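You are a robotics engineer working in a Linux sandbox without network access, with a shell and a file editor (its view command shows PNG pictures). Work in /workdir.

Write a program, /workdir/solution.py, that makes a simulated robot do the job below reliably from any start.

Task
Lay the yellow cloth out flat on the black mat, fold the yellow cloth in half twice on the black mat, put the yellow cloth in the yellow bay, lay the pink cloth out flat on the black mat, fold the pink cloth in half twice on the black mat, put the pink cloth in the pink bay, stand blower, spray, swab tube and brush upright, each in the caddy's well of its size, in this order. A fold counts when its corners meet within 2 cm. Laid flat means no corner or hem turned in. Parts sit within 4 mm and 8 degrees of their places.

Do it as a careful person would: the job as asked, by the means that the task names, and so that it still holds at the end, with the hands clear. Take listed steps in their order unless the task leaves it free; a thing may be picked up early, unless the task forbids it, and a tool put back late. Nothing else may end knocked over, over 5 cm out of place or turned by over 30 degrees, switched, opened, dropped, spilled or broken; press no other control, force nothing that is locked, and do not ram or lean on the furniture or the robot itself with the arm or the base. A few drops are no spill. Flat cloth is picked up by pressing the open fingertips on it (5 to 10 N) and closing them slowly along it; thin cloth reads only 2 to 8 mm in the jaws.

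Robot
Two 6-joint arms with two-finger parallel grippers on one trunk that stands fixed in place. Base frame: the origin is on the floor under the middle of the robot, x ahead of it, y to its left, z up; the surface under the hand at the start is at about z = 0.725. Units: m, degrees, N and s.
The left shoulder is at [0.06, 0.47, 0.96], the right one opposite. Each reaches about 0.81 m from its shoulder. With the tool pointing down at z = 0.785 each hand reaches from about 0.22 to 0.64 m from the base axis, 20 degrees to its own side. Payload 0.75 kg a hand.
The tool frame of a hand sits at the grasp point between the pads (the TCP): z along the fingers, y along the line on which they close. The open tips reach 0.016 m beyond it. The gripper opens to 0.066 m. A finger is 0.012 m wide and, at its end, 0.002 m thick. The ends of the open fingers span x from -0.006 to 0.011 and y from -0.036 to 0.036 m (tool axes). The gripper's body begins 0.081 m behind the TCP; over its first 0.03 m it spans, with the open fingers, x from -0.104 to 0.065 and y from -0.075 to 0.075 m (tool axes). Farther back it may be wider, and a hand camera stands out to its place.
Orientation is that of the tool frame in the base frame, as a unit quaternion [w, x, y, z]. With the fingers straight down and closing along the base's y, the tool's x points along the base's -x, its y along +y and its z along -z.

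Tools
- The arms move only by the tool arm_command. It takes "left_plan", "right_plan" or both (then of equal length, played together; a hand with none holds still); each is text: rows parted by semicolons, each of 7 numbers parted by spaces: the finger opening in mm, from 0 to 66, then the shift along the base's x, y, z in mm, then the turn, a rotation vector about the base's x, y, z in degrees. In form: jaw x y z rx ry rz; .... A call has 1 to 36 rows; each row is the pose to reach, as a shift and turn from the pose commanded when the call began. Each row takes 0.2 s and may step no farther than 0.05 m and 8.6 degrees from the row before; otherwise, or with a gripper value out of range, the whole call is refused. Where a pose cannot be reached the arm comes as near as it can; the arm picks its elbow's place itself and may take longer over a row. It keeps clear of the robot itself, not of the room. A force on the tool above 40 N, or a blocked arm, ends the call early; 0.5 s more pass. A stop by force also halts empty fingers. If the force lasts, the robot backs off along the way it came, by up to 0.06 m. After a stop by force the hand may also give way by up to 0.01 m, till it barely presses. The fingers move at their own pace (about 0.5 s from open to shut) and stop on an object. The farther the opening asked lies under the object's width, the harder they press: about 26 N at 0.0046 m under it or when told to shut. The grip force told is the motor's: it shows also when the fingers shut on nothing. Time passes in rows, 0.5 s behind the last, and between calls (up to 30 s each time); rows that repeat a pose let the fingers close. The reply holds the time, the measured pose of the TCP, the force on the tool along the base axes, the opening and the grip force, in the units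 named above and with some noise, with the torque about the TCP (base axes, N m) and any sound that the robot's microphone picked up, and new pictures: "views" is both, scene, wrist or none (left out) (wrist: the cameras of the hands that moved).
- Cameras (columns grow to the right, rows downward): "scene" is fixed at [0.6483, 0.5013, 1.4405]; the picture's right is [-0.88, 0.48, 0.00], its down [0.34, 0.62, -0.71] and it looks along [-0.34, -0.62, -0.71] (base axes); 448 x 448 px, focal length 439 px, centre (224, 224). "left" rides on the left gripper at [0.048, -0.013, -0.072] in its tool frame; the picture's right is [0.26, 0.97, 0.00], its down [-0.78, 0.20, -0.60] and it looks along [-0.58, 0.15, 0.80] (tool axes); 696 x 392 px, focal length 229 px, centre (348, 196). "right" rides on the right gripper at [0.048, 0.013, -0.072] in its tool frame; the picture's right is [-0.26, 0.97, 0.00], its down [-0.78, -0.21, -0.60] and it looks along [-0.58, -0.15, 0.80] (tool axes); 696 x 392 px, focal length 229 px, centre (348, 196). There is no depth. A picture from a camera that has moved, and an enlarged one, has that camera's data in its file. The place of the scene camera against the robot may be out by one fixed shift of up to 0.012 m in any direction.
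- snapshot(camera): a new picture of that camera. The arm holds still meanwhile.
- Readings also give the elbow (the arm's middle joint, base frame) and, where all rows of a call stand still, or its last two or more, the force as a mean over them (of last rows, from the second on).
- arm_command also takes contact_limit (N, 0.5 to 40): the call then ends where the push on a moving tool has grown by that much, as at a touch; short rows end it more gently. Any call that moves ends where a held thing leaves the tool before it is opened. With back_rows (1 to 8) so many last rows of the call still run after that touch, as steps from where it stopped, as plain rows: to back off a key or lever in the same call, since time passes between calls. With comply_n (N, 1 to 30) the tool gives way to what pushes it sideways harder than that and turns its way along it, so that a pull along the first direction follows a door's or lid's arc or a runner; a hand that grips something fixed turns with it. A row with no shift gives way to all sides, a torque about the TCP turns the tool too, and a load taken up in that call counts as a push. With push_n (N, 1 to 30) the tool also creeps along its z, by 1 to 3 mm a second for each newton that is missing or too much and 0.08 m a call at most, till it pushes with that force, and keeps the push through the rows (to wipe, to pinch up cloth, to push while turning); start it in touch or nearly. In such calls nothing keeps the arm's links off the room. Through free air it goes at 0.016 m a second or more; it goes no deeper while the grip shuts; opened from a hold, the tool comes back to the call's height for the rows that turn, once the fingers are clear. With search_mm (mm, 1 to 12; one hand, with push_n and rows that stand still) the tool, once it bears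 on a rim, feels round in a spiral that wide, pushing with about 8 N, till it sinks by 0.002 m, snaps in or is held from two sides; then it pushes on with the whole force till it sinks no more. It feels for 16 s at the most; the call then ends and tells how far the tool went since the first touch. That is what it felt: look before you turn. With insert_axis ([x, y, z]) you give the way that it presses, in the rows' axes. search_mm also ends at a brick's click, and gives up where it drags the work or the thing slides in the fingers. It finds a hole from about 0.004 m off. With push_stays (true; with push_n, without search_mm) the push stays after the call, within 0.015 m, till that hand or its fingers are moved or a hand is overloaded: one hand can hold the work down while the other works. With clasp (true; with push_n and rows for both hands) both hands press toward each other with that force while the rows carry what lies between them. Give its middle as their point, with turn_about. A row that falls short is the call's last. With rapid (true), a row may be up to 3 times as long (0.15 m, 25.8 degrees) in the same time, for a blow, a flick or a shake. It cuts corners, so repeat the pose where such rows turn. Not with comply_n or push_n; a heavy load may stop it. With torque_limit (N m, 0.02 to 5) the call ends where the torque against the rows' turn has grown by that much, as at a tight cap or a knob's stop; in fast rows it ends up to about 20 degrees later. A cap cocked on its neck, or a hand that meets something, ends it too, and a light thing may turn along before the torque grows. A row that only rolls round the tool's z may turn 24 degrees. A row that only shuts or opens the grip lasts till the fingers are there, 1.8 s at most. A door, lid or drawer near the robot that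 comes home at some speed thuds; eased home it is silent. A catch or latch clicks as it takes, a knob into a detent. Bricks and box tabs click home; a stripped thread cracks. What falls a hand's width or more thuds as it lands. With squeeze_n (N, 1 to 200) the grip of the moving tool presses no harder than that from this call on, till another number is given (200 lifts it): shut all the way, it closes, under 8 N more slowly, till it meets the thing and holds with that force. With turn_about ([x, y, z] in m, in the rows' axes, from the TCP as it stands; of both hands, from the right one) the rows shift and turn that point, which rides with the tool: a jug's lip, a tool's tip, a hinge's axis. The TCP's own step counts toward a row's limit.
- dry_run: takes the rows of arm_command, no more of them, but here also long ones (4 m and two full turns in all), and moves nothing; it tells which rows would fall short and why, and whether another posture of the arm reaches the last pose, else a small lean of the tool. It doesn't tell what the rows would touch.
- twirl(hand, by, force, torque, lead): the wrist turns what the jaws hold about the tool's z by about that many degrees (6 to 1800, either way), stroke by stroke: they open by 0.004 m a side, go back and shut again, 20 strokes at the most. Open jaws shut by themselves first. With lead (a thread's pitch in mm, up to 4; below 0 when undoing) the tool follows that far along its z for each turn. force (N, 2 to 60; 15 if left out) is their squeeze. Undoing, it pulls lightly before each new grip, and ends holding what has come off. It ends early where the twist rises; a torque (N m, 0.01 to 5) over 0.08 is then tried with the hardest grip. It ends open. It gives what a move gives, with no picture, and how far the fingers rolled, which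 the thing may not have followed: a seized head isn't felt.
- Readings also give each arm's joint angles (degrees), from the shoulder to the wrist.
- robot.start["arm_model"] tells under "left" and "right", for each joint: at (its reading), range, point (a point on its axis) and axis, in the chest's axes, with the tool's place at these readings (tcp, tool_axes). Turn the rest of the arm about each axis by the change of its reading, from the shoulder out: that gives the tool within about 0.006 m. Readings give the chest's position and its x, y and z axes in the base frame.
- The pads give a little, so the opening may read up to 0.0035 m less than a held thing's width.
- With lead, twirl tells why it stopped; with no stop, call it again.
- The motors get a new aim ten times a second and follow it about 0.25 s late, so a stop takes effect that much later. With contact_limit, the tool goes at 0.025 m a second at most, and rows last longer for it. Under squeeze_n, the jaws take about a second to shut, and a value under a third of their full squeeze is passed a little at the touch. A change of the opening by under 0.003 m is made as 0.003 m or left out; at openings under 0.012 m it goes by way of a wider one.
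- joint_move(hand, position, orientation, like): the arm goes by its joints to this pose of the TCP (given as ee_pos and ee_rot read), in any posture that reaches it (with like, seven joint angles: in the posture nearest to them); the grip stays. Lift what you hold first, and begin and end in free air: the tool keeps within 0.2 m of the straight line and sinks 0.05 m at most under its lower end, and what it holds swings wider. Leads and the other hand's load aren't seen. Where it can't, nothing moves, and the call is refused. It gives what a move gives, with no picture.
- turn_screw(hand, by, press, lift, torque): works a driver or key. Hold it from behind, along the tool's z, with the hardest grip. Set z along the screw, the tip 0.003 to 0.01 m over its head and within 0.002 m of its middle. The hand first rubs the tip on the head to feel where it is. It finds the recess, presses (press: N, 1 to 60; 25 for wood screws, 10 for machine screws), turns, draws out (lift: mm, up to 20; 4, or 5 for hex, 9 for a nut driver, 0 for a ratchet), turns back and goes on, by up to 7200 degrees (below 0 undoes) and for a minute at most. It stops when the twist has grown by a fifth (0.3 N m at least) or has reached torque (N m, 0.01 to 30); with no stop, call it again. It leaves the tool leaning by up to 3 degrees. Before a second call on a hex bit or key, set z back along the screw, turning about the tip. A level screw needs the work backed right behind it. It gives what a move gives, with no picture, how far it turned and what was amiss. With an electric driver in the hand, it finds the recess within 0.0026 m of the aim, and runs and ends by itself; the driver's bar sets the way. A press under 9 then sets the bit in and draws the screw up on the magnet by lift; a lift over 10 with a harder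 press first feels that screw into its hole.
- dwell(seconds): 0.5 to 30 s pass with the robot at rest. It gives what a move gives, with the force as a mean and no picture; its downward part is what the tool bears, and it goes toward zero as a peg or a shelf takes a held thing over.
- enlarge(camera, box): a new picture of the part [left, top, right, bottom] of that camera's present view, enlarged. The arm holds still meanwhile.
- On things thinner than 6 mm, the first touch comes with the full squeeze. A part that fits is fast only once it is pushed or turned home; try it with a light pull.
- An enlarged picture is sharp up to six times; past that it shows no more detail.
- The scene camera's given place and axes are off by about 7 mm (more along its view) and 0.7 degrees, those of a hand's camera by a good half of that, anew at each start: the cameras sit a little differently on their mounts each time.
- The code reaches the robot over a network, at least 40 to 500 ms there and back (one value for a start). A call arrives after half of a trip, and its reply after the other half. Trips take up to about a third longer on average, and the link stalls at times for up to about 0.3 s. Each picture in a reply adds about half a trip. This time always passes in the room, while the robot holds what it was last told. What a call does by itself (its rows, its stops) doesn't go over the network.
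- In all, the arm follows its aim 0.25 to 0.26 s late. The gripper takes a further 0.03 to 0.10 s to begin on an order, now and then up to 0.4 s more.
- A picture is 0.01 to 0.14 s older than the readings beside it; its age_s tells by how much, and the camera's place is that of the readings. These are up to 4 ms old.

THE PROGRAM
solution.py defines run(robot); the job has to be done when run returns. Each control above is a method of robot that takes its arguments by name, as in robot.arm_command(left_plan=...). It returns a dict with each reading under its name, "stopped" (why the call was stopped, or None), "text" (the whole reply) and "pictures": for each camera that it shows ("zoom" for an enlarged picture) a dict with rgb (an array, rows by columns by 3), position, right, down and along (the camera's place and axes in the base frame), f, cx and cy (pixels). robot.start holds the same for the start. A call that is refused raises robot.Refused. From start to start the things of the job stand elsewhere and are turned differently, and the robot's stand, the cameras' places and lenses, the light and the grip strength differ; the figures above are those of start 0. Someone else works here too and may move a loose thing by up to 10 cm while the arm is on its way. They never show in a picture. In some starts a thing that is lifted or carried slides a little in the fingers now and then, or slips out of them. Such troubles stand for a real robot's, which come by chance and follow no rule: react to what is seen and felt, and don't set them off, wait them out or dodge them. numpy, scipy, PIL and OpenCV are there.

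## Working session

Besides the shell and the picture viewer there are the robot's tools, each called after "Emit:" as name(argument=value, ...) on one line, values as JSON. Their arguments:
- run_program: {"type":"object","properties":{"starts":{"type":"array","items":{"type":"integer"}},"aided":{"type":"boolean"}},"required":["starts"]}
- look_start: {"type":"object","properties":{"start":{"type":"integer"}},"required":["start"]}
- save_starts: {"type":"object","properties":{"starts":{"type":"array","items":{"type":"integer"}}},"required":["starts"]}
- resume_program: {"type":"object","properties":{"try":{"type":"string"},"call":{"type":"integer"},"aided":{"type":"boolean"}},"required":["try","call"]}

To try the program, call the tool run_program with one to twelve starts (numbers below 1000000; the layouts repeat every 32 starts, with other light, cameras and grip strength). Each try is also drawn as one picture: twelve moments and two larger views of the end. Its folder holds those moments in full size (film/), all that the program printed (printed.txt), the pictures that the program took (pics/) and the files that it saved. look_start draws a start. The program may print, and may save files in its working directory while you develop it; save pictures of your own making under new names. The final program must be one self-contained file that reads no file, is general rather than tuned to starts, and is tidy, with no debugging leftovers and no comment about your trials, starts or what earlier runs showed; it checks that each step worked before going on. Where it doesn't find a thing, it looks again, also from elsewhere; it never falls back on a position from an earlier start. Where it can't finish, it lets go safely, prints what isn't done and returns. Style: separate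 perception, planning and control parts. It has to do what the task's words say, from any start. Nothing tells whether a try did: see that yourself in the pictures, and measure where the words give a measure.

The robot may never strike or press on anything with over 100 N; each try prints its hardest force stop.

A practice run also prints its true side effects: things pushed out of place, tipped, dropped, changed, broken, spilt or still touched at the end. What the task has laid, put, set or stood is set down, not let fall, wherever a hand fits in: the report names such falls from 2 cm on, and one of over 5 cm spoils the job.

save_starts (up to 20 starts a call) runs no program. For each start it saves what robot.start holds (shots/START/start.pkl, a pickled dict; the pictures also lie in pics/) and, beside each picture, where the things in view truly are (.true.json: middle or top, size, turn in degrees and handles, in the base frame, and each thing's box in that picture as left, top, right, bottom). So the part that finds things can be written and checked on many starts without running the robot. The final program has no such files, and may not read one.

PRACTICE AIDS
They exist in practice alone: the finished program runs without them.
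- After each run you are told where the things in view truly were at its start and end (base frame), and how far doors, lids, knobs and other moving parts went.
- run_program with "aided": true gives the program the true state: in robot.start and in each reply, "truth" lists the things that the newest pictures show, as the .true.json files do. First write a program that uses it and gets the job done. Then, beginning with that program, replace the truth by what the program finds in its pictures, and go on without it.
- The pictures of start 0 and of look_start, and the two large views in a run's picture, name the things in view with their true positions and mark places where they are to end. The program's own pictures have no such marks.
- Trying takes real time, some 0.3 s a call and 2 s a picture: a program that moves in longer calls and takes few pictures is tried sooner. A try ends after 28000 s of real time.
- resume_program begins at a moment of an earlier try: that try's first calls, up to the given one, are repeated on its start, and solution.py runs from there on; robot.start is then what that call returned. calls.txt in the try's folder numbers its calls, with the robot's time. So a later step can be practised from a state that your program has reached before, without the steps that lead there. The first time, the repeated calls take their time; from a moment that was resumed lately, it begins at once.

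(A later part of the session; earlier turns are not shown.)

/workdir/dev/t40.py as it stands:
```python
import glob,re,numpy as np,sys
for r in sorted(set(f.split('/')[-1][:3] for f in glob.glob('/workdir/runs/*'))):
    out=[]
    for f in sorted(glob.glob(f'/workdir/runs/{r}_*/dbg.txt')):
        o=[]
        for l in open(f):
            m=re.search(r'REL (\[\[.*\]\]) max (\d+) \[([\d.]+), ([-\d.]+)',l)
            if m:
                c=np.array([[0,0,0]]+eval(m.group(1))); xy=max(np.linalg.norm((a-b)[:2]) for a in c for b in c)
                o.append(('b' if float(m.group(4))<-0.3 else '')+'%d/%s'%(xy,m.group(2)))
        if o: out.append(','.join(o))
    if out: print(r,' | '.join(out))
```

Emit:
run_program(starts=[800,801,802,803,804,805,806,807,808,809,810,811], aided=true)

```text
start 800: the program ran to its end; ended at 581 s after 324 calls; force stops 0; side effects: none; picture: runs/076_start800/film.png
truly, at the start (base frame, m): yellow cloth middle [0.483, 0.14, 0.74], its own corners [[0.381, 0.099, 0.726], [0.451, 0.147, 0.726], [0.557, 0.076, 0.727], [0.478, 0.23, 0.727]], 29% lying open; black mat top [0.45, -0.1, 0.727], turned -90.0 degrees; yellow bay top [0.396, -0.37, 0.729], turned -90.0 degrees; pink cloth middle [0.42, 0.264, 0.741], its own corners [[0.429, 0.337, 0.726], [0.504, 0.282, 0.726], [0.403, 0.32, 0.729], [0.329, 0.294, 0.726]], 27% lying open; pink bay top [0.564, -0.37, 0.729], turned -90.0 degrees; air blower middle [0.353, -0.566, 0.777], turned 75.0 degrees; screen spray middle [0.422, -0.589, 0.777], turned 162.0 degrees; swab tube middle [0.586, -0.548, 0.764], turned 168.0 degrees; dusting brush middle [0.493, -0.572, 0.769], turned -78.0 degrees; cleaning caddy middle [0.48, -0.395, 0.739], turned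 -90.0 degrees
truly, at the end (base frame, m): yellow cloth middle [0.389, -0.376, 0.736], its own corners [[0.437, -0.341, 0.751], [0.437, -0.355, 0.739], [0.443, -0.302, 0.741], [0.445, -0.302, 0.73]], 27% lying open; black mat top [0.45, -0.1, 0.727], turned -90.0 degrees; yellow bay top [0.396, -0.37, 0.729], turned -90.0 degrees; pink cloth middle [0.442, -0.07, 0.732], its own corners [[0.561, -0.193, 0.729], [0.561, 0.042, 0.739], [0.313, 0.05, 0.728], [0.39, -0.175, 0.728]], 80% lying open; air blower middle [0.353, -0.566, 0.777], turned 75.0 degrees; screen spray middle [0.422, -0.589, 0.777], turned 162.0 degrees; swab tube middle [0.586, -0.548, 0.764], turned 168.0 degrees; dusting brush middle [0.493, -0.572, 0.769], turned -78.0 degrees; cleaning caddy middle [0.48, -0.395, 0.739], turned -90.0 degrees; boot stick middle [0.52, 0.458, 0.753], turned -90.0 degrees; cooling fan middle [0.562, 0.461, 0.763], turned -90.0 degrees; array drive middle [0.365, 0.473, 0.783], turned -90.0 degrees; card rack middle [0.54, 0.5, 0.738], turned -90.0 degrees; dust filter middle [0.6, 0.5, 0.761], turned -90.0 degrees; array drive middle [0.365, 0.501, 0.783], turned -90.0 degrees

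start 801: the program ran to its end; ended at 592 s after 337 calls; force stops 0; side effects: none; picture: runs/076_start801/film.png
truly, at the start (base frame, m): yellow cloth middle [0.483, 0.14, 0.74], its own corners [[0.381, 0.099, 0.726], [0.451, 0.147, 0.726], [0.557, 0.076, 0.727], [0.478, 0.23, 0.727]], 29% lying open; black mat top [0.45, -0.1, 0.727], turned -90.0 degrees; yellow bay top [0.396, -0.37, 0.729], turned -90.0 degrees; pink cloth middle [0.42, 0.264, 0.741], its own corners [[0.429, 0.337, 0.726], [0.504, 0.282, 0.726], [0.403, 0.32, 0.729], [0.329, 0.294, 0.726]], 27% lying open; pink bay top [0.564, -0.37, 0.729], turned -90.0 degrees; air blower middle [0.328, -0.587, 0.777], turned 1.0 degrees; screen spray middle [0.409, -0.572, 0.777], turned 152.0 degrees; swab tube middle [0.717, -0.471, 0.764], turned -161.0 degrees; dusting brush middle [0.51, -0.543, 0.769], turned -119.0 degrees; cleaning caddy middle [0.48, -0.395, 0.739], turned -90.0 degrees
truly, at the end (base frame, m): yellow cloth middle [0.386, -0.374, 0.736], its own corners [[0.443, -0.299, 0.733], [0.443, -0.303, 0.734], [0.443, -0.316, 0.742], [0.438, -0.348, 0.752]], 26% lying open; black mat top [0.45, -0.1, 0.727], turned -90.0 degrees; yellow bay top [0.396, -0.37, 0.729], turned -90.0 degrees; pink cloth middle [0.436, 0.134, 0.738], its own corners [[0.38, 0.033, 0.733], [0.478, 0.162, 0.729], [0.37, 0.131, 0.738], [0.473, 0.032, 0.728]], 30% lying open; pink bay top [0.564, -0.37, 0.729], turned -90.0 degrees; air blower middle [0.328, -0.587, 0.777], turned 1.0 degrees; screen spray middle [0.409, -0.572, 0.777], turned 152.0 degrees; swab tube middle [0.717, -0.471, 0.764], turned -161.0 degrees; dusting brush middle [0.51, -0.543, 0.769], turned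 -119.0 degrees; memory module middle [0.484, 0.459, 0.748], turned -90.0 degrees; boot stick middle [0.52, 0.458, 0.753], turned -90.0 degrees; cooling fan middle [0.562, 0.461, 0.763], turned -90.0 degrees; array drive middle [0.365, 0.473, 0.783], turned -90.0 degrees; array drive middle [0.365, 0.501, 0.783], turned -90.0 degrees; card rack middle [0.54, 0.5, 0.738], turned -90.0 degrees; cleaning caddy middle [0.48, -0.396, 0.739], turned -90.0 degrees

start 802: the program ran to its end; ended at 584 s after 302 calls; force stops 0; side effects: none; picture: runs/076_start802/film.png
truly, at the start (base frame, m): yellow cloth middle [0.483, 0.14, 0.74], its own corners [[0.381, 0.099, 0.726], [0.451, 0.147, 0.726], [0.557, 0.076, 0.727], [0.478, 0.23, 0.727]], 29% lying open; black mat top [0.45, -0.1, 0.727], turned -90.0 degrees; yellow bay top [0.396, -0.37, 0.729], turned -90.0 degrees; pink cloth middle [0.42, 0.264, 0.741], its own corners [[0.429, 0.337, 0.726], [0.504, 0.282, 0.726], [0.403, 0.32, 0.729], [0.329, 0.294, 0.726]], 27% lying open; pink bay top [0.564, -0.37, 0.729], turned -90.0 degrees; air blower middle [0.284, -0.579, 0.777], turned 137.0 degrees; screen spray middle [0.378, -0.569, 0.777], turned 165.0 degrees; swab tube middle [0.73, -0.476, 0.764], turned 42.0 degrees; dusting brush middle [0.448, -0.547, 0.769], turned -101.0 degrees; cleaning caddy middle [0.48, -0.395, 0.739], turned -90.0 degrees
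truly, at the end (base frame, m): yellow cloth middle [0.445, -0.088, 0.73], its own corners [[0.338, -0.222, 0.734], [0.345, 0.006, 0.728], [0.561, 0.041, 0.737], [0.572, -0.205, 0.73]], 91% lying open; black mat top [0.45, -0.1, 0.727], turned -90.0 degrees; yellow bay top [0.396, -0.37, 0.729], turned -90.0 degrees; pink cloth middle [0.42, 0.263, 0.741], its own corners [[0.429, 0.337, 0.726], [0.504, 0.282, 0.726], [0.402, 0.319, 0.729], [0.326, 0.291, 0.726]], 27% lying open; pink bay top [0.564, -0.37, 0.729], turned -90.0 degrees; air blower middle [0.284, -0.579, 0.777], turned 137.0 degrees; screen spray middle [0.378, -0.569, 0.777], turned 165.0 degrees; swab tube middle [0.73, -0.476, 0.764], turned 42.0 degrees; dusting brush middle [0.448, -0.547, 0.769], turned -101.0 degrees; cleaning caddy middle [0.48, -0.395, 0.739], turned -90.0 degrees; array drive middle [0.365, 0.473, 0.783], turned -90.0 degrees

start 803: the program ran to its end; ended at 603 s after 347 calls; force stops 0; side effects: none; picture: runs/076_start803/film.png
truly, at the start (base frame, m): yellow cloth middle [0.483, 0.14, 0.74], its own corners [[0.381, 0.099, 0.726], [0.451, 0.147, 0.726], [0.557, 0.076, 0.727], [0.478, 0.23, 0.727]], 29% lying open; black mat top [0.45, -0.1, 0.727], turned -90.0 degrees; yellow bay top [0.396, -0.37, 0.729], turned -90.0 degrees; pink cloth middle [0.42, 0.263, 0.741], its own corners [[0.429, 0.337, 0.726], [0.504, 0.282, 0.726], [0.403, 0.32, 0.729], [0.329, 0.294, 0.726]], 27% lying open; pink bay top [0.564, -0.37, 0.729], turned -90.0 degrees; air blower middle [0.331, -0.576, 0.777], turned 41.0 degrees; screen spray middle [0.593, -0.548, 0.777], turned -101.0 degrees; swab tube middle [0.405, -0.57, 0.764], turned -145.0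 degrees; dusting brush middle [0.66, -0.549, 0.769], turned -128.0 degrees
truly, at the end (base frame, m): yellow cloth middle [0.396, -0.368, 0.734], its own corners [[0.446, -0.326, 0.752], [0.446, -0.31, 0.734], [0.457, -0.293, 0.734], [0.457, -0.296, 0.731]], 28% lying open; black mat top [0.45, -0.1, 0.727], turned -90.0 degrees; yellow bay top [0.396, -0.37, 0.729], turned -90.0 degrees; pink cloth middle [0.488, -0.085, 0.73], its own corners [[0.543, 0.045, 0.738], [0.549, -0.207, 0.734], [0.548, -0.214, 0.728], [0.544, 0.043, 0.728]], 50% lying open; pink bay top [0.564, -0.37, 0.729], turned -90.0 degrees; air blower middle [0.331, -0.576, 0.777], turned 41.0 degrees; screen spray middle [0.593, -0.548, 0.777], turned -101.0 degrees; swab tube middle [0.405, -0.57, 0.764], turned -145.0 degrees; dusting brush middle [0.66, -0.549, 0.769], turned -128.0 degrees; cleaning caddy middle [0.48, -0.396, 0.739], turned -90.0 degrees; array drive middle [0.365, 0.473, 0.783], turned -90.0 degrees; memory module middle [0.484, 0.459, 0.748], turned -90.0 degrees; boot stick middle [0.52, 0.458, 0.753], turned -90.0 degrees; array drive middle [0.365, 0.501, 0.783], turned -90.0 degrees; cooling fan middle [0.562, 0.461, 0.763], turned -90.0 degrees

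start 804: the program ran to its end; ended at 593 s after 349 calls; force stops 0; side effects: none; picture: runs/076_start804/film.png
truly, at the start (base frame, m): yellow cloth middle [0.483, 0.14, 0.74], its own corners [[0.381, 0.099, 0.726], [0.451, 0.147, 0.726], [0.557, 0.076, 0.727], [0.478, 0.23, 0.727]], 29% lying open; black mat top [0.45, -0.1, 0.727], turned -90.0 degrees; yellow bay top [0.396, -0.37, 0.729], turned -90.0 degrees; pink cloth middle [0.42, 0.263, 0.741], its own corners [[0.429, 0.337, 0.726], [0.504, 0.282, 0.726], [0.403, 0.32, 0.729], [0.329, 0.294, 0.726]], 27% lying open; pink bay top [0.564, -0.37, 0.729], turned -90.0 degrees; air blower middle [0.316, -0.568, 0.777], turned 101.0 degrees; screen spray middle [0.408, -0.573, 0.777], turned 87.0 degrees; swab tube middle [0.505, -0.566, 0.764], turned 52.0 degrees; dusting brush middle [0.576, -0.544, 0.769], turned -102.0 degrees; cleaning caddy middle [0.48, -0.396, 0.739], turned -90.0 degrees
truly, at the end (base frame, m): yellow cloth middle [0.386, -0.376, 0.736], its own corners [[0.442, -0.317, 0.735], [0.443, -0.33, 0.734], [0.449, -0.309, 0.74], [0.427, -0.308, 0.739]], 27% lying open; black mat top [0.45, -0.1, 0.727], turned -90.0 degrees; yellow bay top [0.396, -0.37, 0.729], turned -90.0 degrees; pink cloth middle [0.484, -0.085, 0.73], its own corners [[0.543, 0.043, 0.73], [0.541, -0.213, 0.728], [0.541, -0.212, 0.734], [0.546, 0.037, 0.732]], 50% lying open; pink bay top [0.564, -0.37, 0.729], turned -90.0 degrees; air blower middle [0.316, -0.568, 0.777], turned 101.0 degrees; screen spray middle [0.408, -0.573, 0.777], turned 87.0 degrees; swab tube middle [0.505, -0.566, 0.764], turned 52.0 degrees; dusting brush middle [0.576, -0.544, 0.769], turned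 -102.0 degrees; cleaning caddy middle [0.48, -0.396, 0.739], turned -90.0 degrees; array drive middle [0.365, 0.473, 0.783], turned -90.0 degrees; memory module middle [0.484, 0.459, 0.748], turned -90.0 degrees; boot stick middle [0.52, 0.458, 0.753], turned -90.0 degrees; cooling fan middle [0.562, 0.461, 0.763], turned -90.0 degrees

start 805: the program ran to its end; ended at 625 s after 382 calls; force stops 0; side effects: none; picture: runs/076_start805/film.png
truly, at the start (base frame, m): yellow cloth middle [0.483, 0.14, 0.74], its own corners [[0.381, 0.099, 0.726], [0.451, 0.147, 0.726], [0.557, 0.076, 0.727], [0.478, 0.23, 0.727]], 29% lying open; black mat top [0.45, -0.1, 0.727], turned -90.0 degrees; yellow bay top [0.396, -0.37, 0.729], turned -90.0 degrees; pink cloth middle [0.42, 0.264, 0.741], its own corners [[0.429, 0.337, 0.726], [0.504, 0.282, 0.726], [0.403, 0.32, 0.729], [0.329, 0.294, 0.726]], 27% lying open; pink bay top [0.564, -0.37, 0.729], turned -90.0 degrees; air blower middle [0.338, -0.562, 0.777], turned -101.0 degrees; screen spray middle [0.69, -0.55, 0.777], turned -172.0 degrees; swab tube middle [0.425, -0.583, 0.764], turned -47.0 degrees; dusting brush middle [0.569, -0.572, 0.769], turned -64.0 degrees
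truly, at the end (base frame, m): yellow cloth middle [0.392, -0.361, 0.736], its own corners [[0.437, -0.323, 0.747], [0.438, -0.309, 0.735], [0.448, -0.291, 0.736], [0.446, -0.291, 0.73]], 28% lying open; black mat top [0.45, -0.1, 0.727], turned -90.0 degrees; yellow bay top [0.396, -0.37, 0.729], turned -90.0 degrees; pink cloth middle [0.443, -0.073, 0.731], its own corners [[0.345, 0.048, 0.728], [0.328, -0.193, 0.728], [0.562, -0.201, 0.736], [0.55, 0.055, 0.738]], 84% lying open; pink bay top [0.564, -0.37, 0.729], turned -90.0 degrees; air blower middle [0.338, -0.562, 0.777], turned -101.0 degrees; screen spray middle [0.69, -0.55, 0.777], turned -172.0 degrees; swab tube middle [0.425, -0.583, 0.764], turned -47.0 degrees; dusting brush middle [0.569, -0.572, 0.769], turned -64.0 degrees; cleaning caddy middle [0.48, -0.396, 0.739], turned -90.0 degrees

start 806: the program ran to its end; ended at 613 s after 344 calls; force stops 0; side effects: none; picture: runs/076_start806/film.png
truly, at the start (base frame, m): yellow cloth middle [0.483, 0.14, 0.74], its own corners [[0.381, 0.099, 0.726], [0.451, 0.147, 0.726], [0.557, 0.076, 0.727], [0.478, 0.23, 0.727]], 29% lying open; black mat top [0.45, -0.1, 0.727], turned -90.0 degrees; yellow bay top [0.396, -0.37, 0.729], turned -90.0 degrees; pink cloth middle [0.42, 0.264, 0.741], its own corners [[0.429, 0.337, 0.726], [0.504, 0.282, 0.726], [0.403, 0.32, 0.729], [0.329, 0.294, 0.726]], 27% lying open; pink bay top [0.564, -0.37, 0.729], turned -90.0 degrees; air blower middle [0.478, -0.556, 0.777], turned 17.0 degrees; screen spray middle [0.333, -0.579, 0.777], turned 79.0 degrees; swab tube middle [0.284, -0.59, 0.764], turned -89.0 degrees; dusting brush middle [0.423, -0.568, 0.769], turned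 -57.0 degrees; cleaning caddy middle [0.48, -0.395, 0.739], turned -90.0 degrees
truly, at the end (base frame, m): yellow cloth middle [0.394, -0.368, 0.735], its own corners [[0.452, -0.293, 0.734], [0.452, -0.33, 0.752], [0.443, -0.308, 0.742], [0.451, -0.306, 0.748]], 28% lying open; black mat top [0.45, -0.1, 0.727], turned -90.0 degrees; yellow bay top [0.396, -0.37, 0.729], turned -90.0 degrees; pink cloth middle [0.431, -0.067, 0.729], its own corners [[0.348, 0.057, 0.728], [0.298, -0.186, 0.73], [0.551, -0.197, 0.735], [0.56, 0.05, 0.728]], 95% lying open; pink bay top [0.564, -0.37, 0.729], turned -90.0 degrees; air blower middle [0.478, -0.556, 0.777], turned 17.0 degrees; screen spray middle [0.333, -0.579, 0.777], turned 79.0 degrees; swab tube middle [0.284, -0.59, 0.764], turned -89.0 degrees; dusting brush middle [0.423, -0.568, 0.769], turned -57.0 degrees; array drive middle [0.365, 0.473, 0.783], turned -90.0 degrees; memory module middle [0.484, 0.459, 0.748], turned -90.0 degrees; drive rack middle [0.365, 0.515, 0.74], turned -90.0 degrees; card rack middle [0.54, 0.5, 0.738], turned -90.0 degrees; cleaning caddy middle [0.48, -0.396, 0.739], turned -90.0 degrees

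start 807: the program ran to its end; ended at 598 s after 358 calls; force stops 1, the hardest at 40 N; side effects: none; picture: runs/076_start807/film.png
truly, at the start (base frame, m): yellow cloth middle [0.433, 0.14, 0.74], its own corners [[0.331, 0.099, 0.726], [0.401, 0.147, 0.726], [0.507, 0.076, 0.727], [0.428, 0.23, 0.727]], 29% lying open; black mat top [0.4, -0.1, 0.727], turned -90.0 degrees; yellow bay top [0.346, -0.37, 0.729], turned -90.0 degrees; pink cloth middle [0.37, 0.264, 0.741], its own corners [[0.379, 0.337, 0.726], [0.454, 0.282, 0.726], [0.353, 0.32, 0.729], [0.279, 0.294, 0.726]], 27% lying open; pink bay top [0.514, -0.37, 0.729], turned -90.0 degrees; air blower middle [0.264, -0.557, 0.777], turned -145.0 degrees; screen spray middle [0.36, -0.562, 0.777], turned 160.0 degrees; swab tube middle [0.445, -0.564, 0.764], turned 55.0 degrees; dusting brush middle [0.517, -0.583, 0.769], turned -94.0 degrees; cleaning caddy middle [0.43, -0.395, 0.739], turned -90.0 degrees
truly, at the end (base frame, m): yellow cloth middle [0.345, -0.37, 0.734], its own corners [[0.407, -0.294, 0.733], [0.404, -0.298, 0.73], [0.397, -0.333, 0.757], [0.391, -0.335, 0.75]], 28% lying open; black mat top [0.4, -0.1, 0.727], turned -90.0 degrees; yellow bay top [0.346, -0.37, 0.729], turned -90.0 degrees; pink cloth middle [0.559, 0.055, 0.734], its own corners [[0.532, 0.044, 0.735], [0.604, -0.063, 0.758], [0.464, -0.043, 0.728], [0.472, 0.155, 0.737]], 50% lying open; pink bay top [0.514, -0.37, 0.729], turned -90.0 degrees; air blower middle [0.264, -0.557, 0.777], turned -145.0 degrees; screen spray middle [0.36, -0.562, 0.777], turned 160.0 degrees; swab tube middle [0.445, -0.564, 0.764], turned 55.0 degrees; dusting brush middle [0.517, -0.583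, 0.769], turned -94.0 degrees; cooling fan middle [0.512, 0.461, 0.763], turned -90.0 degrees; cleaning caddy middle [0.43, -0.396, 0.739], turned -90.0 degrees; memory module middle [0.434, 0.459, 0.748], turned -90.0 degrees; card rack middle [0.49, 0.5, 0.738], turned -90.0 degrees; array drive middle [0.315, 0.473, 0.783], turned -90.0 degrees; array drive middle [0.315, 0.501, 0.783], turned -90.0 degrees; drive rack middle [0.315, 0.515, 0.74], turned -90.0 degrees

start 808: the program ran to its end; ended at 600 s after 359 calls; force stops 0; side effects: none; picture: runs/076_start808/film.png
truly, at the start (base frame, m): yellow cloth middle [0.483, 0.14, 0.74], its own corners [[0.381, 0.099, 0.726], [0.451, 0.147, 0.726], [0.557, 0.076, 0.727], [0.478, 0.23, 0.727]], 29% lying open; black mat top [0.45, -0.1, 0.727], turned -90.0 degrees; yellow bay top [0.396, -0.37, 0.729], turned -90.0 degrees; pink cloth middle [0.42, 0.264, 0.741], its own corners [[0.429, 0.337, 0.726], [0.504, 0.282, 0.726], [0.403, 0.32, 0.729], [0.329, 0.294, 0.726]], 27% lying open; pink bay top [0.564, -0.37, 0.729], turned -90.0 degrees; air blower middle [0.302, -0.55, 0.777], turned -26.0 degrees; screen spray middle [0.397, -0.565, 0.777], turned 86.0 degrees; swab tube middle [0.486, -0.576, 0.764], turned -156.0 degrees; dusting brush middle [0.591, -0.569, 0.769], turned -117.0 degrees; cleaning caddy middle [0.48, -0.395, 0.739], turned -90.0 degrees
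truly, at the end (base frame, m): yellow cloth middle [0.413, -0.029, 0.736], its own corners [[0.406, -0.025, 0.729], [0.476, -0.176, 0.752], [0.443, 0.044, 0.728], [0.39, 0.133, 0.726]], 52% lying open; black mat top [0.45, -0.1, 0.727], turned -90.0 degrees; yellow bay top [0.396, -0.37, 0.729], turned -90.0 degrees; pink cloth middle [0.42, 0.263, 0.74], its own corners [[0.429, 0.337, 0.726], [0.504, 0.282, 0.726], [0.402, 0.319, 0.729], [0.337, 0.288, 0.726]], 28% lying open; pink bay top [0.564, -0.37, 0.729], turned -90.0 degrees; air blower middle [0.302, -0.55, 0.777], turned -26.0 degrees; screen spray middle [0.397, -0.565, 0.777], turned 86.0 degrees; swab tube middle [0.486, -0.576, 0.764], turned -156.0 degrees; dusting brush middle [0.591, -0.569, 0.769], turned -117.0 degrees; cleaning caddy middle [0.48, -0.395, 0.739], turned -90.0 degrees; array drive middle [0.365, 0.473, 0.783], turned -90.0 degrees; array drive middle [0.365, 0.501, 0.783], turned -90.0 degrees; array drive middle [0.365, 0.529, 0.783], turned -90.0 degrees; array drive middle [0.365, 0.557, 0.783], turned -90.0 degrees; drive rack middle [0.365, 0.515, 0.74], turned -90.0 degrees; memory module middle [0.484, 0.459, 0.748], turned -90.0 degrees

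start 809: the program ran to its end; ended at 613 s after 325 calls; force stops 0; side effects: none; picture: runs/076_start809/film.png
truly, at the start (base frame, m): yellow cloth middle [0.483, 0.14, 0.74], its own corners [[0.381, 0.099, 0.726], [0.451, 0.147, 0.726], [0.557, 0.076, 0.727], [0.478, 0.23, 0.727]], 29% lying open; black mat top [0.45, -0.1, 0.727], turned -90.0 degrees; yellow bay top [0.396, -0.37, 0.729], turned -90.0 degrees; pink cloth middle [0.42, 0.263, 0.741], its own corners [[0.429, 0.337, 0.726], [0.504, 0.282, 0.726], [0.403, 0.32, 0.729], [0.329, 0.294, 0.726]], 27% lying open; pink bay top [0.564, -0.37, 0.729], turned -90.0 degrees; air blower middle [0.419, -0.57, 0.777], turned 112.0 degrees; screen spray middle [0.324, -0.563, 0.777], turned 31.0 degrees; swab tube middle [0.695, -0.516, 0.764], turned -17.0 degrees; dusting brush middle [0.491, -0.55, 0.769], turned -118.0 degrees; cleaning caddy middle [0.48, -0.396, 0.739], turned -90.0 degrees
truly, at the end (base frame, m): yellow cloth middle [0.392, -0.375, 0.736], its own corners [[0.447, -0.319, 0.74], [0.444, -0.313, 0.746], [0.448, -0.294, 0.731], [0.443, -0.336, 0.744]], 27% lying open; black mat top [0.45, -0.1, 0.727], turned -90.0 degrees; yellow bay top [0.396, -0.37, 0.729], turned -90.0 degrees; pink cloth middle [0.417, -0.077, 0.731], its own corners [[0.539, -0.199, 0.731], [0.334, -0.18, 0.728], [0.291, 0.044, 0.728], [0.533, 0.035, 0.748]], 89% lying open; pink bay top [0.564, -0.37, 0.729], turned -90.0 degrees; air blower middle [0.419, -0.57, 0.777], turned 112.0 degrees; screen spray middle [0.324, -0.563, 0.777], turned 31.0 degrees; swab tube middle [0.695, -0.516, 0.764], turned -17.0 degrees; dusting brush middle [0.491, -0.55, 0.769], turned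 -118.0 degrees; cleaning caddy middle [0.48, -0.396, 0.739], turned -90.0 degrees; boot stick middle [0.52, 0.458, 0.753], turned -90.0 degrees; memory module middle [0.484, 0.459, 0.748], turned -90.0 degrees; cooling fan middle [0.562, 0.461, 0.763], turned -90.0 degrees; array drive middle [0.365, 0.473, 0.783], turned -90.0 degrees; card rack middle [0.54, 0.5, 0.738], turned -90.0 degrees; dust filter middle [0.6, 0.5, 0.761], turned -90.0 degrees

start 810: the program ran to its end; ended at 603 s after 314 calls; force stops 0; side effects: none; picture: runs/076_start810/film.png
truly, at the start (base frame, m): yellow cloth middle [0.483, 0.14, 0.74], its own corners [[0.381, 0.099, 0.726], [0.451, 0.147, 0.726], [0.557, 0.076, 0.727], [0.478, 0.23, 0.727]], 29% lying open; black mat top [0.45, -0.1, 0.727], turned -90.0 degrees; yellow bay top [0.396, -0.37, 0.729], turned -90.0 degrees; pink cloth middle [0.42, 0.264, 0.741], its own corners [[0.429, 0.337, 0.726], [0.504, 0.282, 0.726], [0.403, 0.32, 0.729], [0.329, 0.294, 0.726]], 27% lying open; pink bay top [0.564, -0.37, 0.729], turned -90.0 degrees; air blower middle [0.367, -0.578, 0.777], turned 75.0 degrees; screen spray middle [0.456, -0.548, 0.777], turned 31.0 degrees; swab tube middle [0.64, -0.583, 0.764], turned 139.0 degrees; dusting brush middle [0.564, -0.54, 0.769], turned -112.0 degrees; cleaning caddy middle [0.48, -0.395, 0.739], turned -90.0 degrees
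truly, at the end (base frame, m): yellow cloth middle [0.394, -0.374, 0.734], its own corners [[0.445, -0.328, 0.737], [0.432, -0.315, 0.736], [0.454, -0.302, 0.737], [0.453, -0.3, 0.736]], 28% lying open; black mat top [0.45, -0.1, 0.727], turned -90.0 degrees; yellow bay top [0.396, -0.37, 0.729], turned -90.0 degrees; pink cloth middle [0.42, 0.264, 0.741], its own corners [[0.429, 0.337, 0.726], [0.504, 0.282, 0.726], [0.403, 0.32, 0.729], [0.329, 0.294, 0.726]], 27% lying open; pink bay top [0.564, -0.37, 0.729], turned -90.0 degrees; air blower middle [0.367, -0.578, 0.777], turned 75.0 degrees; screen spray middle [0.456, -0.548, 0.777], turned 31.0 degrees; swab tube middle [0.64, -0.583, 0.764], turned 139.0 degrees; dusting brush middle [0.564, -0.54, 0.769], turned -112.0 degrees; cleaning caddy middle [0.48, -0.396, 0.739], turned -90.0 degrees; array drive middle [0.365, 0.473, 0.783], turned -90.0 degrees; array drive middle [0.365, 0.501, 0.783], turned -90.0 degrees; array drive middle [0.365, 0.529, 0.783], turned -90.0 degrees; array drive middle [0.365, 0.557, 0.783], turned -90.0 degrees; drive rack middle [0.365, 0.515, 0.74], turned -90.0 degrees; memory module middle [0.484, 0.459, 0.748], turned -90.0 degrees

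start 811: the program ran to its end; ended at 649 s after 380 calls; force stops 0; side effects: none; picture: runs/076_start811/film.png
truly, at the start (base frame, m): yellow cloth middle [0.483, 0.14, 0.74], its own corners [[0.381, 0.099, 0.726], [0.451, 0.147, 0.726], [0.557, 0.076, 0.727], [0.478, 0.23, 0.727]], 29% lying open; black mat top [0.45, -0.1, 0.727], turned -90.0 degrees; yellow bay top [0.396, -0.37, 0.729], turned -90.0 degrees; pink cloth middle [0.42, 0.264, 0.741], its own corners [[0.429, 0.337, 0.726], [0.504, 0.282, 0.726], [0.403, 0.32, 0.729], [0.329, 0.294, 0.726]], 27% lying open; pink bay top [0.564, -0.37, 0.729], turned -90.0 degrees; air blower middle [0.614, -0.566, 0.777], turned -119.0 degrees; screen spray middle [0.35, -0.553, 0.777], turned -146.0 degrees; swab tube middle [0.298, -0.563, 0.764], turned 87.0 degrees; dusting brush middle [0.409, -0.558, 0.769], turned -85.0 degrees; cleaning caddy middle [0.48, -0.395, 0.739], turned -90.0 degrees
truly, at the end (base frame, m): yellow cloth middle [0.475, -0.083, 0.731], its own corners [[0.346, -0.202, 0.728], [0.562, -0.193, 0.744], [0.607, 0.028, 0.744], [0.369, 0.051, 0.728]], 87% lying open; black mat top [0.45, -0.1, 0.727], turned -90.0 degrees; yellow bay top [0.396, -0.37, 0.729], turned -90.0 degrees; pink cloth middle [0.42, 0.264, 0.741], its own corners [[0.429, 0.337, 0.726], [0.504, 0.282, 0.726], [0.403, 0.32, 0.729], [0.329, 0.294, 0.726]], 27% lying open; pink bay top [0.564, -0.37, 0.729], turned -90.0 degrees; air blower middle [0.614, -0.566, 0.777], turned -119.0 degrees; screen spray middle [0.35, -0.553, 0.777], turned -146.0 degrees; swab tube middle [0.298, -0.563, 0.764], turned 87.0 degrees; dusting brush middle [0.409, -0.558, 0.769], turned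 -85.0 degrees; cleaning caddy middle [0.48, -0.395, 0.739], turned -90.0 degrees; array drive middle [0.365, 0.473, 0.783], turned -90.0 degrees; array drive middle [0.365, 0.501, 0.783], turned -90.0 degrees; array drive middle [0.365, 0.529, 0.783], turned -90.0 degrees; array drive middle [0.365, 0.557, 0.783], turned -90.0 degrees; drive rack middle [0.365, 0.515, 0.74], turned -90.0 degrees; memory module middle [0.484, 0.459, 0.748], turned -90.0 degrees
```

```bash
cd /workdir; python3 dev/tr.py 076; python3 dev/t42.py 076 | tail -2; python3 dev/t40.py | tail -1; grep -hE "REL" runs/076*/dbg.txt | cut -c1-150
```

```text
800  44:y28>R(2.3,3.5)o 70:y50>R(2.0,2.3)o 90:y83>H(2.0,2.0)n 117:y98i0/18,0/20 134:y100i=5>H!left(2.3,2.0)n 163:y99i=8>FOLD1 176:y50[[-1,2,13],[1,10,11]] 198:y26 REL45 REL54 217:p27>D(2.3) 231:p41>R(2.3,2.7)o 254:p33>R(2.7,9.7)o 277:p42>R(2.0,3.5)o 296:p67>H(2.7,2.7)n UNFINISHED
801  44:y28>R(3.8,2.6)o 67:y38>R(1.9,8.3)o 90:y71>H(1.9,7.7)n 117:y89i0/55,0/24 133:y92i0/46,1/19=46>R(1.3,2.6)o 149:y95>H(1.9,2.2)n 174:y95i0/25,0/10 193:y96i=9>H(1.9,2.2)n 220:y90i0/24,0/12,0/20 245:y92i0/10,0/19 266:y94=11>FOLD1 285:y49[[1,-2,2],[-2,7,1]] 305:y27 REL42 REL53 322:p27>D(3.2) UNFINISHED
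802  44:y28>R(4.0,3.4)o 66:y43>R(1.7,4.2)o 88:y59>H(2.7,3.4)n 120:y42>D(1.1) 135:y45>R(2.7,2.1)o 155:y62>R(2.1,2.9)o 174:y67>R(2.5,2.1)o 196:y66>R(2.7,2.5)o 217:y65>R(2.7,2.1)o 237:y66>D(2.5) 252:y39>R(2.9,1.9)o 275:y69>H(2.3,1.9)n UNFINISHED
803  44:y28>R(3.4,4.2)o 65:y39>R(1.9,4.9)o 84:y79>H(2.7,2.3)n 111:y94i0/10 120:y96i=4>FOLD1 139:y51[[2,2,4],[7,10,18]] 162:y27 REL31 REL39 181:p27>D(2.3) 200:p44>H(1.9,2.7)n 225:p45>R(2.7,1.9)o 245:p74>H(2.3,1.9)n 274:p90i0/38,0/15,0/17 299:p97i=8>H(2.3,2.3)n 323:p94i2/10 332:p96i=7>FOLD1 UNFINISHED
804  44:y28>R(4.6,2.7)o 66:y42>R(2.2,1.9)o 86:y81>H(2.4,2.4)n 114:y89i1/29,1/21,1/24 136:y92i0/20,0/14,1/15,1/16,1/13 176:y95=10>FOLD1 190:y51[[5,6,4],[20,-10,4]] 213:y27 REL27 REL28 230:p27>D(1.9) 250:p51>R(1.9,1.9)o 273:p71>R(2.2,2.2)o 295:p80>H(1.9,2.4)n 325:p97i0/9 337:p98i=8>FOLD1 UNFINISHED
805  44:y28>R(3.6,3.9)o 66:y42>R(2.1,2.1)o 88:y97>H(2.4,2.4)n 118:y93i1/11 127:y94i=9>FOLD1 142:y49[[5,-2,8],[1,0,11]] 165:y26 REL31 REL37 184:p27>D(2.1) 202:p45>R(2.4,1.5)o 223:p61>H(2.4,2.4)n 250:p90i0/22,0/10 269:p91i0/15 279:p91=10>H(1.8,2.4)n 306:p93i=8>H(2.4,2.1)n 335:p78i0/43,0/49,1/26,0/35,0/28,1/11 UNFINISHED
806  44:y28>R(3.9,2.7)o 66:y43>R(2.4,2.4)o 85:y78>H(1.5,2.4)n 116:y93i1/20,0/11,1/13 143:y94i1/13,0/13 159:y95=19>H(2.1,2.1)n 184:y95i=9>FOLD1 201:y49[[-3,-6,17],[-8,-2,18]] 221:y26 REL40 REL41 239:p27>D(2.4) 253:p41>R(2.1,1.8)o 276:p74>R(2.4,2.1)o 295:p85>H(2.4,2.4)n 320:p94i1/22,0/18,0/22 UNFINISHED
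807  44:y28>R(2.5,4.6)o 66:y38>R(1.8,4.1)o 85:y76>H(1.8,2.1)n 111:y78i0/55,0/62,0/29 136:y80i0/43,0/22,0/14 160:y81=47>H(1.8,2.3)n 189:y81>R(1.8,2.5)o 208:y81>H(1.8,2.5)n 237:y98i0/15,0/10 252:y98i=10>FOLD1 271:y50[[0,0,0],[13,6,6]] 297:y27 REL37 REL47 317:p27>D!F(2.3) 338:p43>R(1.8,1.6)o UNFINISHED
808  44:y28>R(2.9,2.5)o 71:y40>R(2.4,2.9)o 90:y90>H(2.5,1.9)n 120:y88>H(2.5,2.4)n 149:y94>H(2.4,2.5)n 177:y88i1/22,1/20,1/22 203:y88i1/16,1/17 220:y90=22>H(8.5,2.5)n 249:y84i1/37,0/22,1/23,1/9 284:y90i1/30,1/17 305:y90=30>H(2.2,2.1)n 333:y81>Hmiss 346:y76>D(1.6) UNFINISHED
809  44:y28>R(2.2,3.5)o 67:y50>R(2.2,2.6)o 88:y65>H(2.6,2.2)n 116:y87i1/29,1/25,1/29 138:y95i0/9 149:y97=8>FOLD1 167:y50[[1,-1,1],[-10,-14,24]] 186:y26 REL25 REL44 206:p27>D(2.2) 220:p43>H(2.2,2.2)n 248:p69>H(1.6,2.6)n 272:p96i0/19,0/13,0/9 300:p99i=8>H(1.6,1.9)n UNFINISHED
810  44:y28>R(4.6,2.6)o 69:y45>Rmiss 85:y44>R(2.0,3.4)o 104:y64>H(1.8,3.0)n 127:y81i0/41,0/10 145:y80i0/45 154:y79=48>H(2.3,2.5)n 185:y93i=7>FOLD1 201:y50[[10,-3,19],[20,0,16]] 203:y50[[10,-3,19],[20,0,16]]>R(2.2,2.3)o 224:y95>H(2.3,2.6)n 249:y93i0/24,0/16 268:y95i=8>FOLD1 282:y49[[4,-3,5],[-20,6,4]] 301:y25 REL19 REL29 UNFINISHED
811  44:y28>R(4.0,4.3)o 67:y45>R(1.9,2.5)o 90:y48>R(1.5,4.0)o 111:y51>R(2.2,1.9)o 129:y67>R(2.5,2.2)o 148:y86>H(1.9,2.5)n 177:y85i0/36,1/28,0/21,1/20,1/29 217:y86i0/15,1/25 240:y88=31>H(1.5,2.5)n 266:y85i1/26,1/28,0/18,1/27 300:y88i1/18,1/21 316:y89=29>H(7.7,2.5)n 339:y77i1/31,1/28,0/38,0/19,0/27 UNFINISHED
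left 107 lag radial, lag tangential, slide, slide per 0.1 m, tangential [ 0.2 -1.6  0.5  1.2 -0.3] res 3.0
right 120 lag radial, lag tangential, slide, slide per 0.1 m, tangential [ 0.1 -1.9  2.4  0.4  0.5] res 2.7
076 41/45,b53/54 | 36/42,b49/53 | 23/31,b34/39 | 26/27,b27/28 | 25/31,b33/37 | 31/40,b37/41 | 30/37,b44/47 | 21/25,b42/44 | 19/19,b29/29
[198 350s] REL [[0, 3, 10], [-9, -38, 18], [-19, -25, 32]] max 45 [0.396, -0.021, 0.734] 0.766
[213 377s] REL [[-8, -53, 9], [-2, 0, 11], [-8, -39, 21]] max 54 [0.389, -0.376, 0.736] 0.768
[305 535s] REL [[3, -3, 0], [-1, -5, 14], [-10, -35, 20]] max 42 [0.4, -0.019, 0.733] 0.764
[318 559s] REL [[0, -4, 1], [0, -17, 9], [-5, -49, 19]] max 53 [0.386, -0.374, 0.736] 0.763
[162 275s] REL [[1, 1, 2], [-7, -5, 3], [-12, -19, 22]] max 31 [0.395, -0.024, 0.732] 0.751
[177 300s] REL [[-11, -14, 3], [0, 3, 3], [-11, -30, 21]] max 39 [0.396, -0.368, 0.734] 0.753
[213 352s] REL [[0, 12, 3], [5, 11, 3], [-18, 20, 3]] max 27 [0.404, -0.022, 0.733] 0.753
[226 376s] REL [[-1, 13, 1], [-16, 22, 5], [6, 21, 6]] max 28 [0.386, -0.376, 0.736] 0.755
[165 266s] REL [[-2, -14, 4], [5, -1, 6], [-6, -24, 19]] max 31 [0.404, -0.006, 0.734] 0.761
[180 290s] REL [[-8, -18, 5], [2, 0, 6], [-9, -32, 17]] max 37 [0.392, -0.361, 0.736] 0.765
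[221 386s] REL [[-7, -6, 7], [1, -5, 9], [1, -31, 25]] max 40 [0.395, -0.027, 0.733] 0.756
[235 410s] REL [[-9, -15, 8], [-1, -13, 14], [0, -37, 18]] max 41 [0.394, -0.368, 0.735] 0.753
[297 495s] REL [[5, 4, 1], [-10, -22, 9], [-9, -13, 31]] max 37 [0.349, -0.024, 0.732] 0.759
[313 522s] REL [[3, 4, 3], [-13, -37, 20], [-7, -35, 27]] max 47 [0.345, -0.37, 0.734] 0.757
[186 352s] REL [[-3, -11, 11], [-7, -20, 13], [-4, -7, 14]] max 25 [0.402, -0.019, 0.733] 0.766
[202 382s] REL [[-1, -25, 9], [-5, -42, 13], [-4, -19, 15]] max 44 [0.392, -0.375, 0.736] 0.767
[301 576s] REL [[18, 4, 0], [5, -4, 2], [19, 3, 2]] max 19 [0.396, -0.022, 0.732] 0.749
[314 602s] REL [[21, 15, 0], [13, -13, 1], [22, 13, 1]] max 29 [0.394, -0.374, 0.734] 0.752
```

```bash
cd /workdir; HALF=0.1 python3 dev/crop.py 0.55 5 076_start800/d/198_see 076_start801/d/305_see 076_start803/d/162_see 076_start804/d/213_see 076_start805/d/165_see 076_start806/d/221_see 076_start807/d/297_see 076_start809/d/186_see 076_start810/d/301_see; grep -hE "packet" runs/076*/dbg.txt | cut -c1-150
```

```text
[198 350s] packet [133.5, 136.3, 129.1, 126.5] dent bulge blunt skew margin [1.1, 2.5, 6.5, 8.3, 14.2]
[198 350s] OFF packet fl0( 21, 30,32) fl1( 11, 43,18) fl2(  3,  2,10) fl3(  3,  5, 0) [133 136 129 126]
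[305 535s] packet [130.0, 133.9, 129.5, 131.8] dent bulge blunt skew margin [1.6, 2.9, 4.0, 10.4, 12.0]
[305 535s] OFF packet fl0(  5,  1, 1) fl1(  2,  4, 1) fl2(  6,  6,15) fl3( 15, 36,21) [130 134 129 132]
[162 275s] packet [128.9, 130.2, 132.6, 131.5] dent bulge blunt skew margin [1.5, 3.7, 5.0, 7.6, 16.5]
[162 275s] OFF packet fl0( 13, 22,23) fl1(  8,  8, 4) fl2(  0,  2, 3) fl3(  1,  3, 1) [129 130 133 132]
[213 352s] packet [129.2, 139.9, 135.7, 122.5] dent bulge blunt skew margin [1.8, 3.9, 10.2, 9.4, 15.6]
[213 352s] OFF packet fl0(  9, 13, 8) fl1(  9, 25, 5) fl2(  4, 14, 8) fl3( 27,  5, 8) [129 140 136 122]
[165 266s] packet [134.8, 141.5, 130.7, 122.5] dent bulge blunt skew margin [1.6, 3.1, 8.7, 21.1, 3.1]
[165 266s] OFF packet fl0( 10, 27,19) fl1(  6, 17, 4) fl2(  0,  4, 6) fl3(  4,  3, 0) [135 141 131 122]
[221 386s] packet [136.7, 131.8, 134.4, 129.0] dent bulge blunt skew margin [1.1, 1.6, 6.3, 0.9, 21.5]
[221 386s] OFF packet fl0(  9,  2, 3) fl1(  7, 33,28) fl2( 15,  8,10) fl3(  7,  7,12) [137 132 134 129]
[297 495s] packet [129.8, 130.6, 130.7, 130.0] dent bulge blunt skew margin [1.0, 1.4, 4.0, 6.0, 18.9]
[297 495s] OFF packet fl0(  1,  0, 1) fl1(  6,  3, 0) fl2( 15, 15,31) fl3( 16, 24, 9) [130 131 131 130]
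[186 352s] packet [131.4, 134.1, 129.7, 126.3] dent bulge blunt skew margin [1.9, 3.6, 3.6, 4.7, 14.5]
[186 352s] OFF packet fl0(  7,  8,14) fl1(  6, 12,11) fl2(  3,  1, 0) fl3( 10, 21,13) [131 134 130 126]
[301 576s] packet [135.8, 132.1, 127.5, 130.7] dent bulge blunt skew margin [0.9, 5.2, 3.9, 2.1, 15.6]
[301 576s] OFF packet fl0( 14, 13, 8) fl1( 19,  9, 6) fl2(  0,  6, 8) fl3(  1,  5, 6) [136 132 127 131]
```

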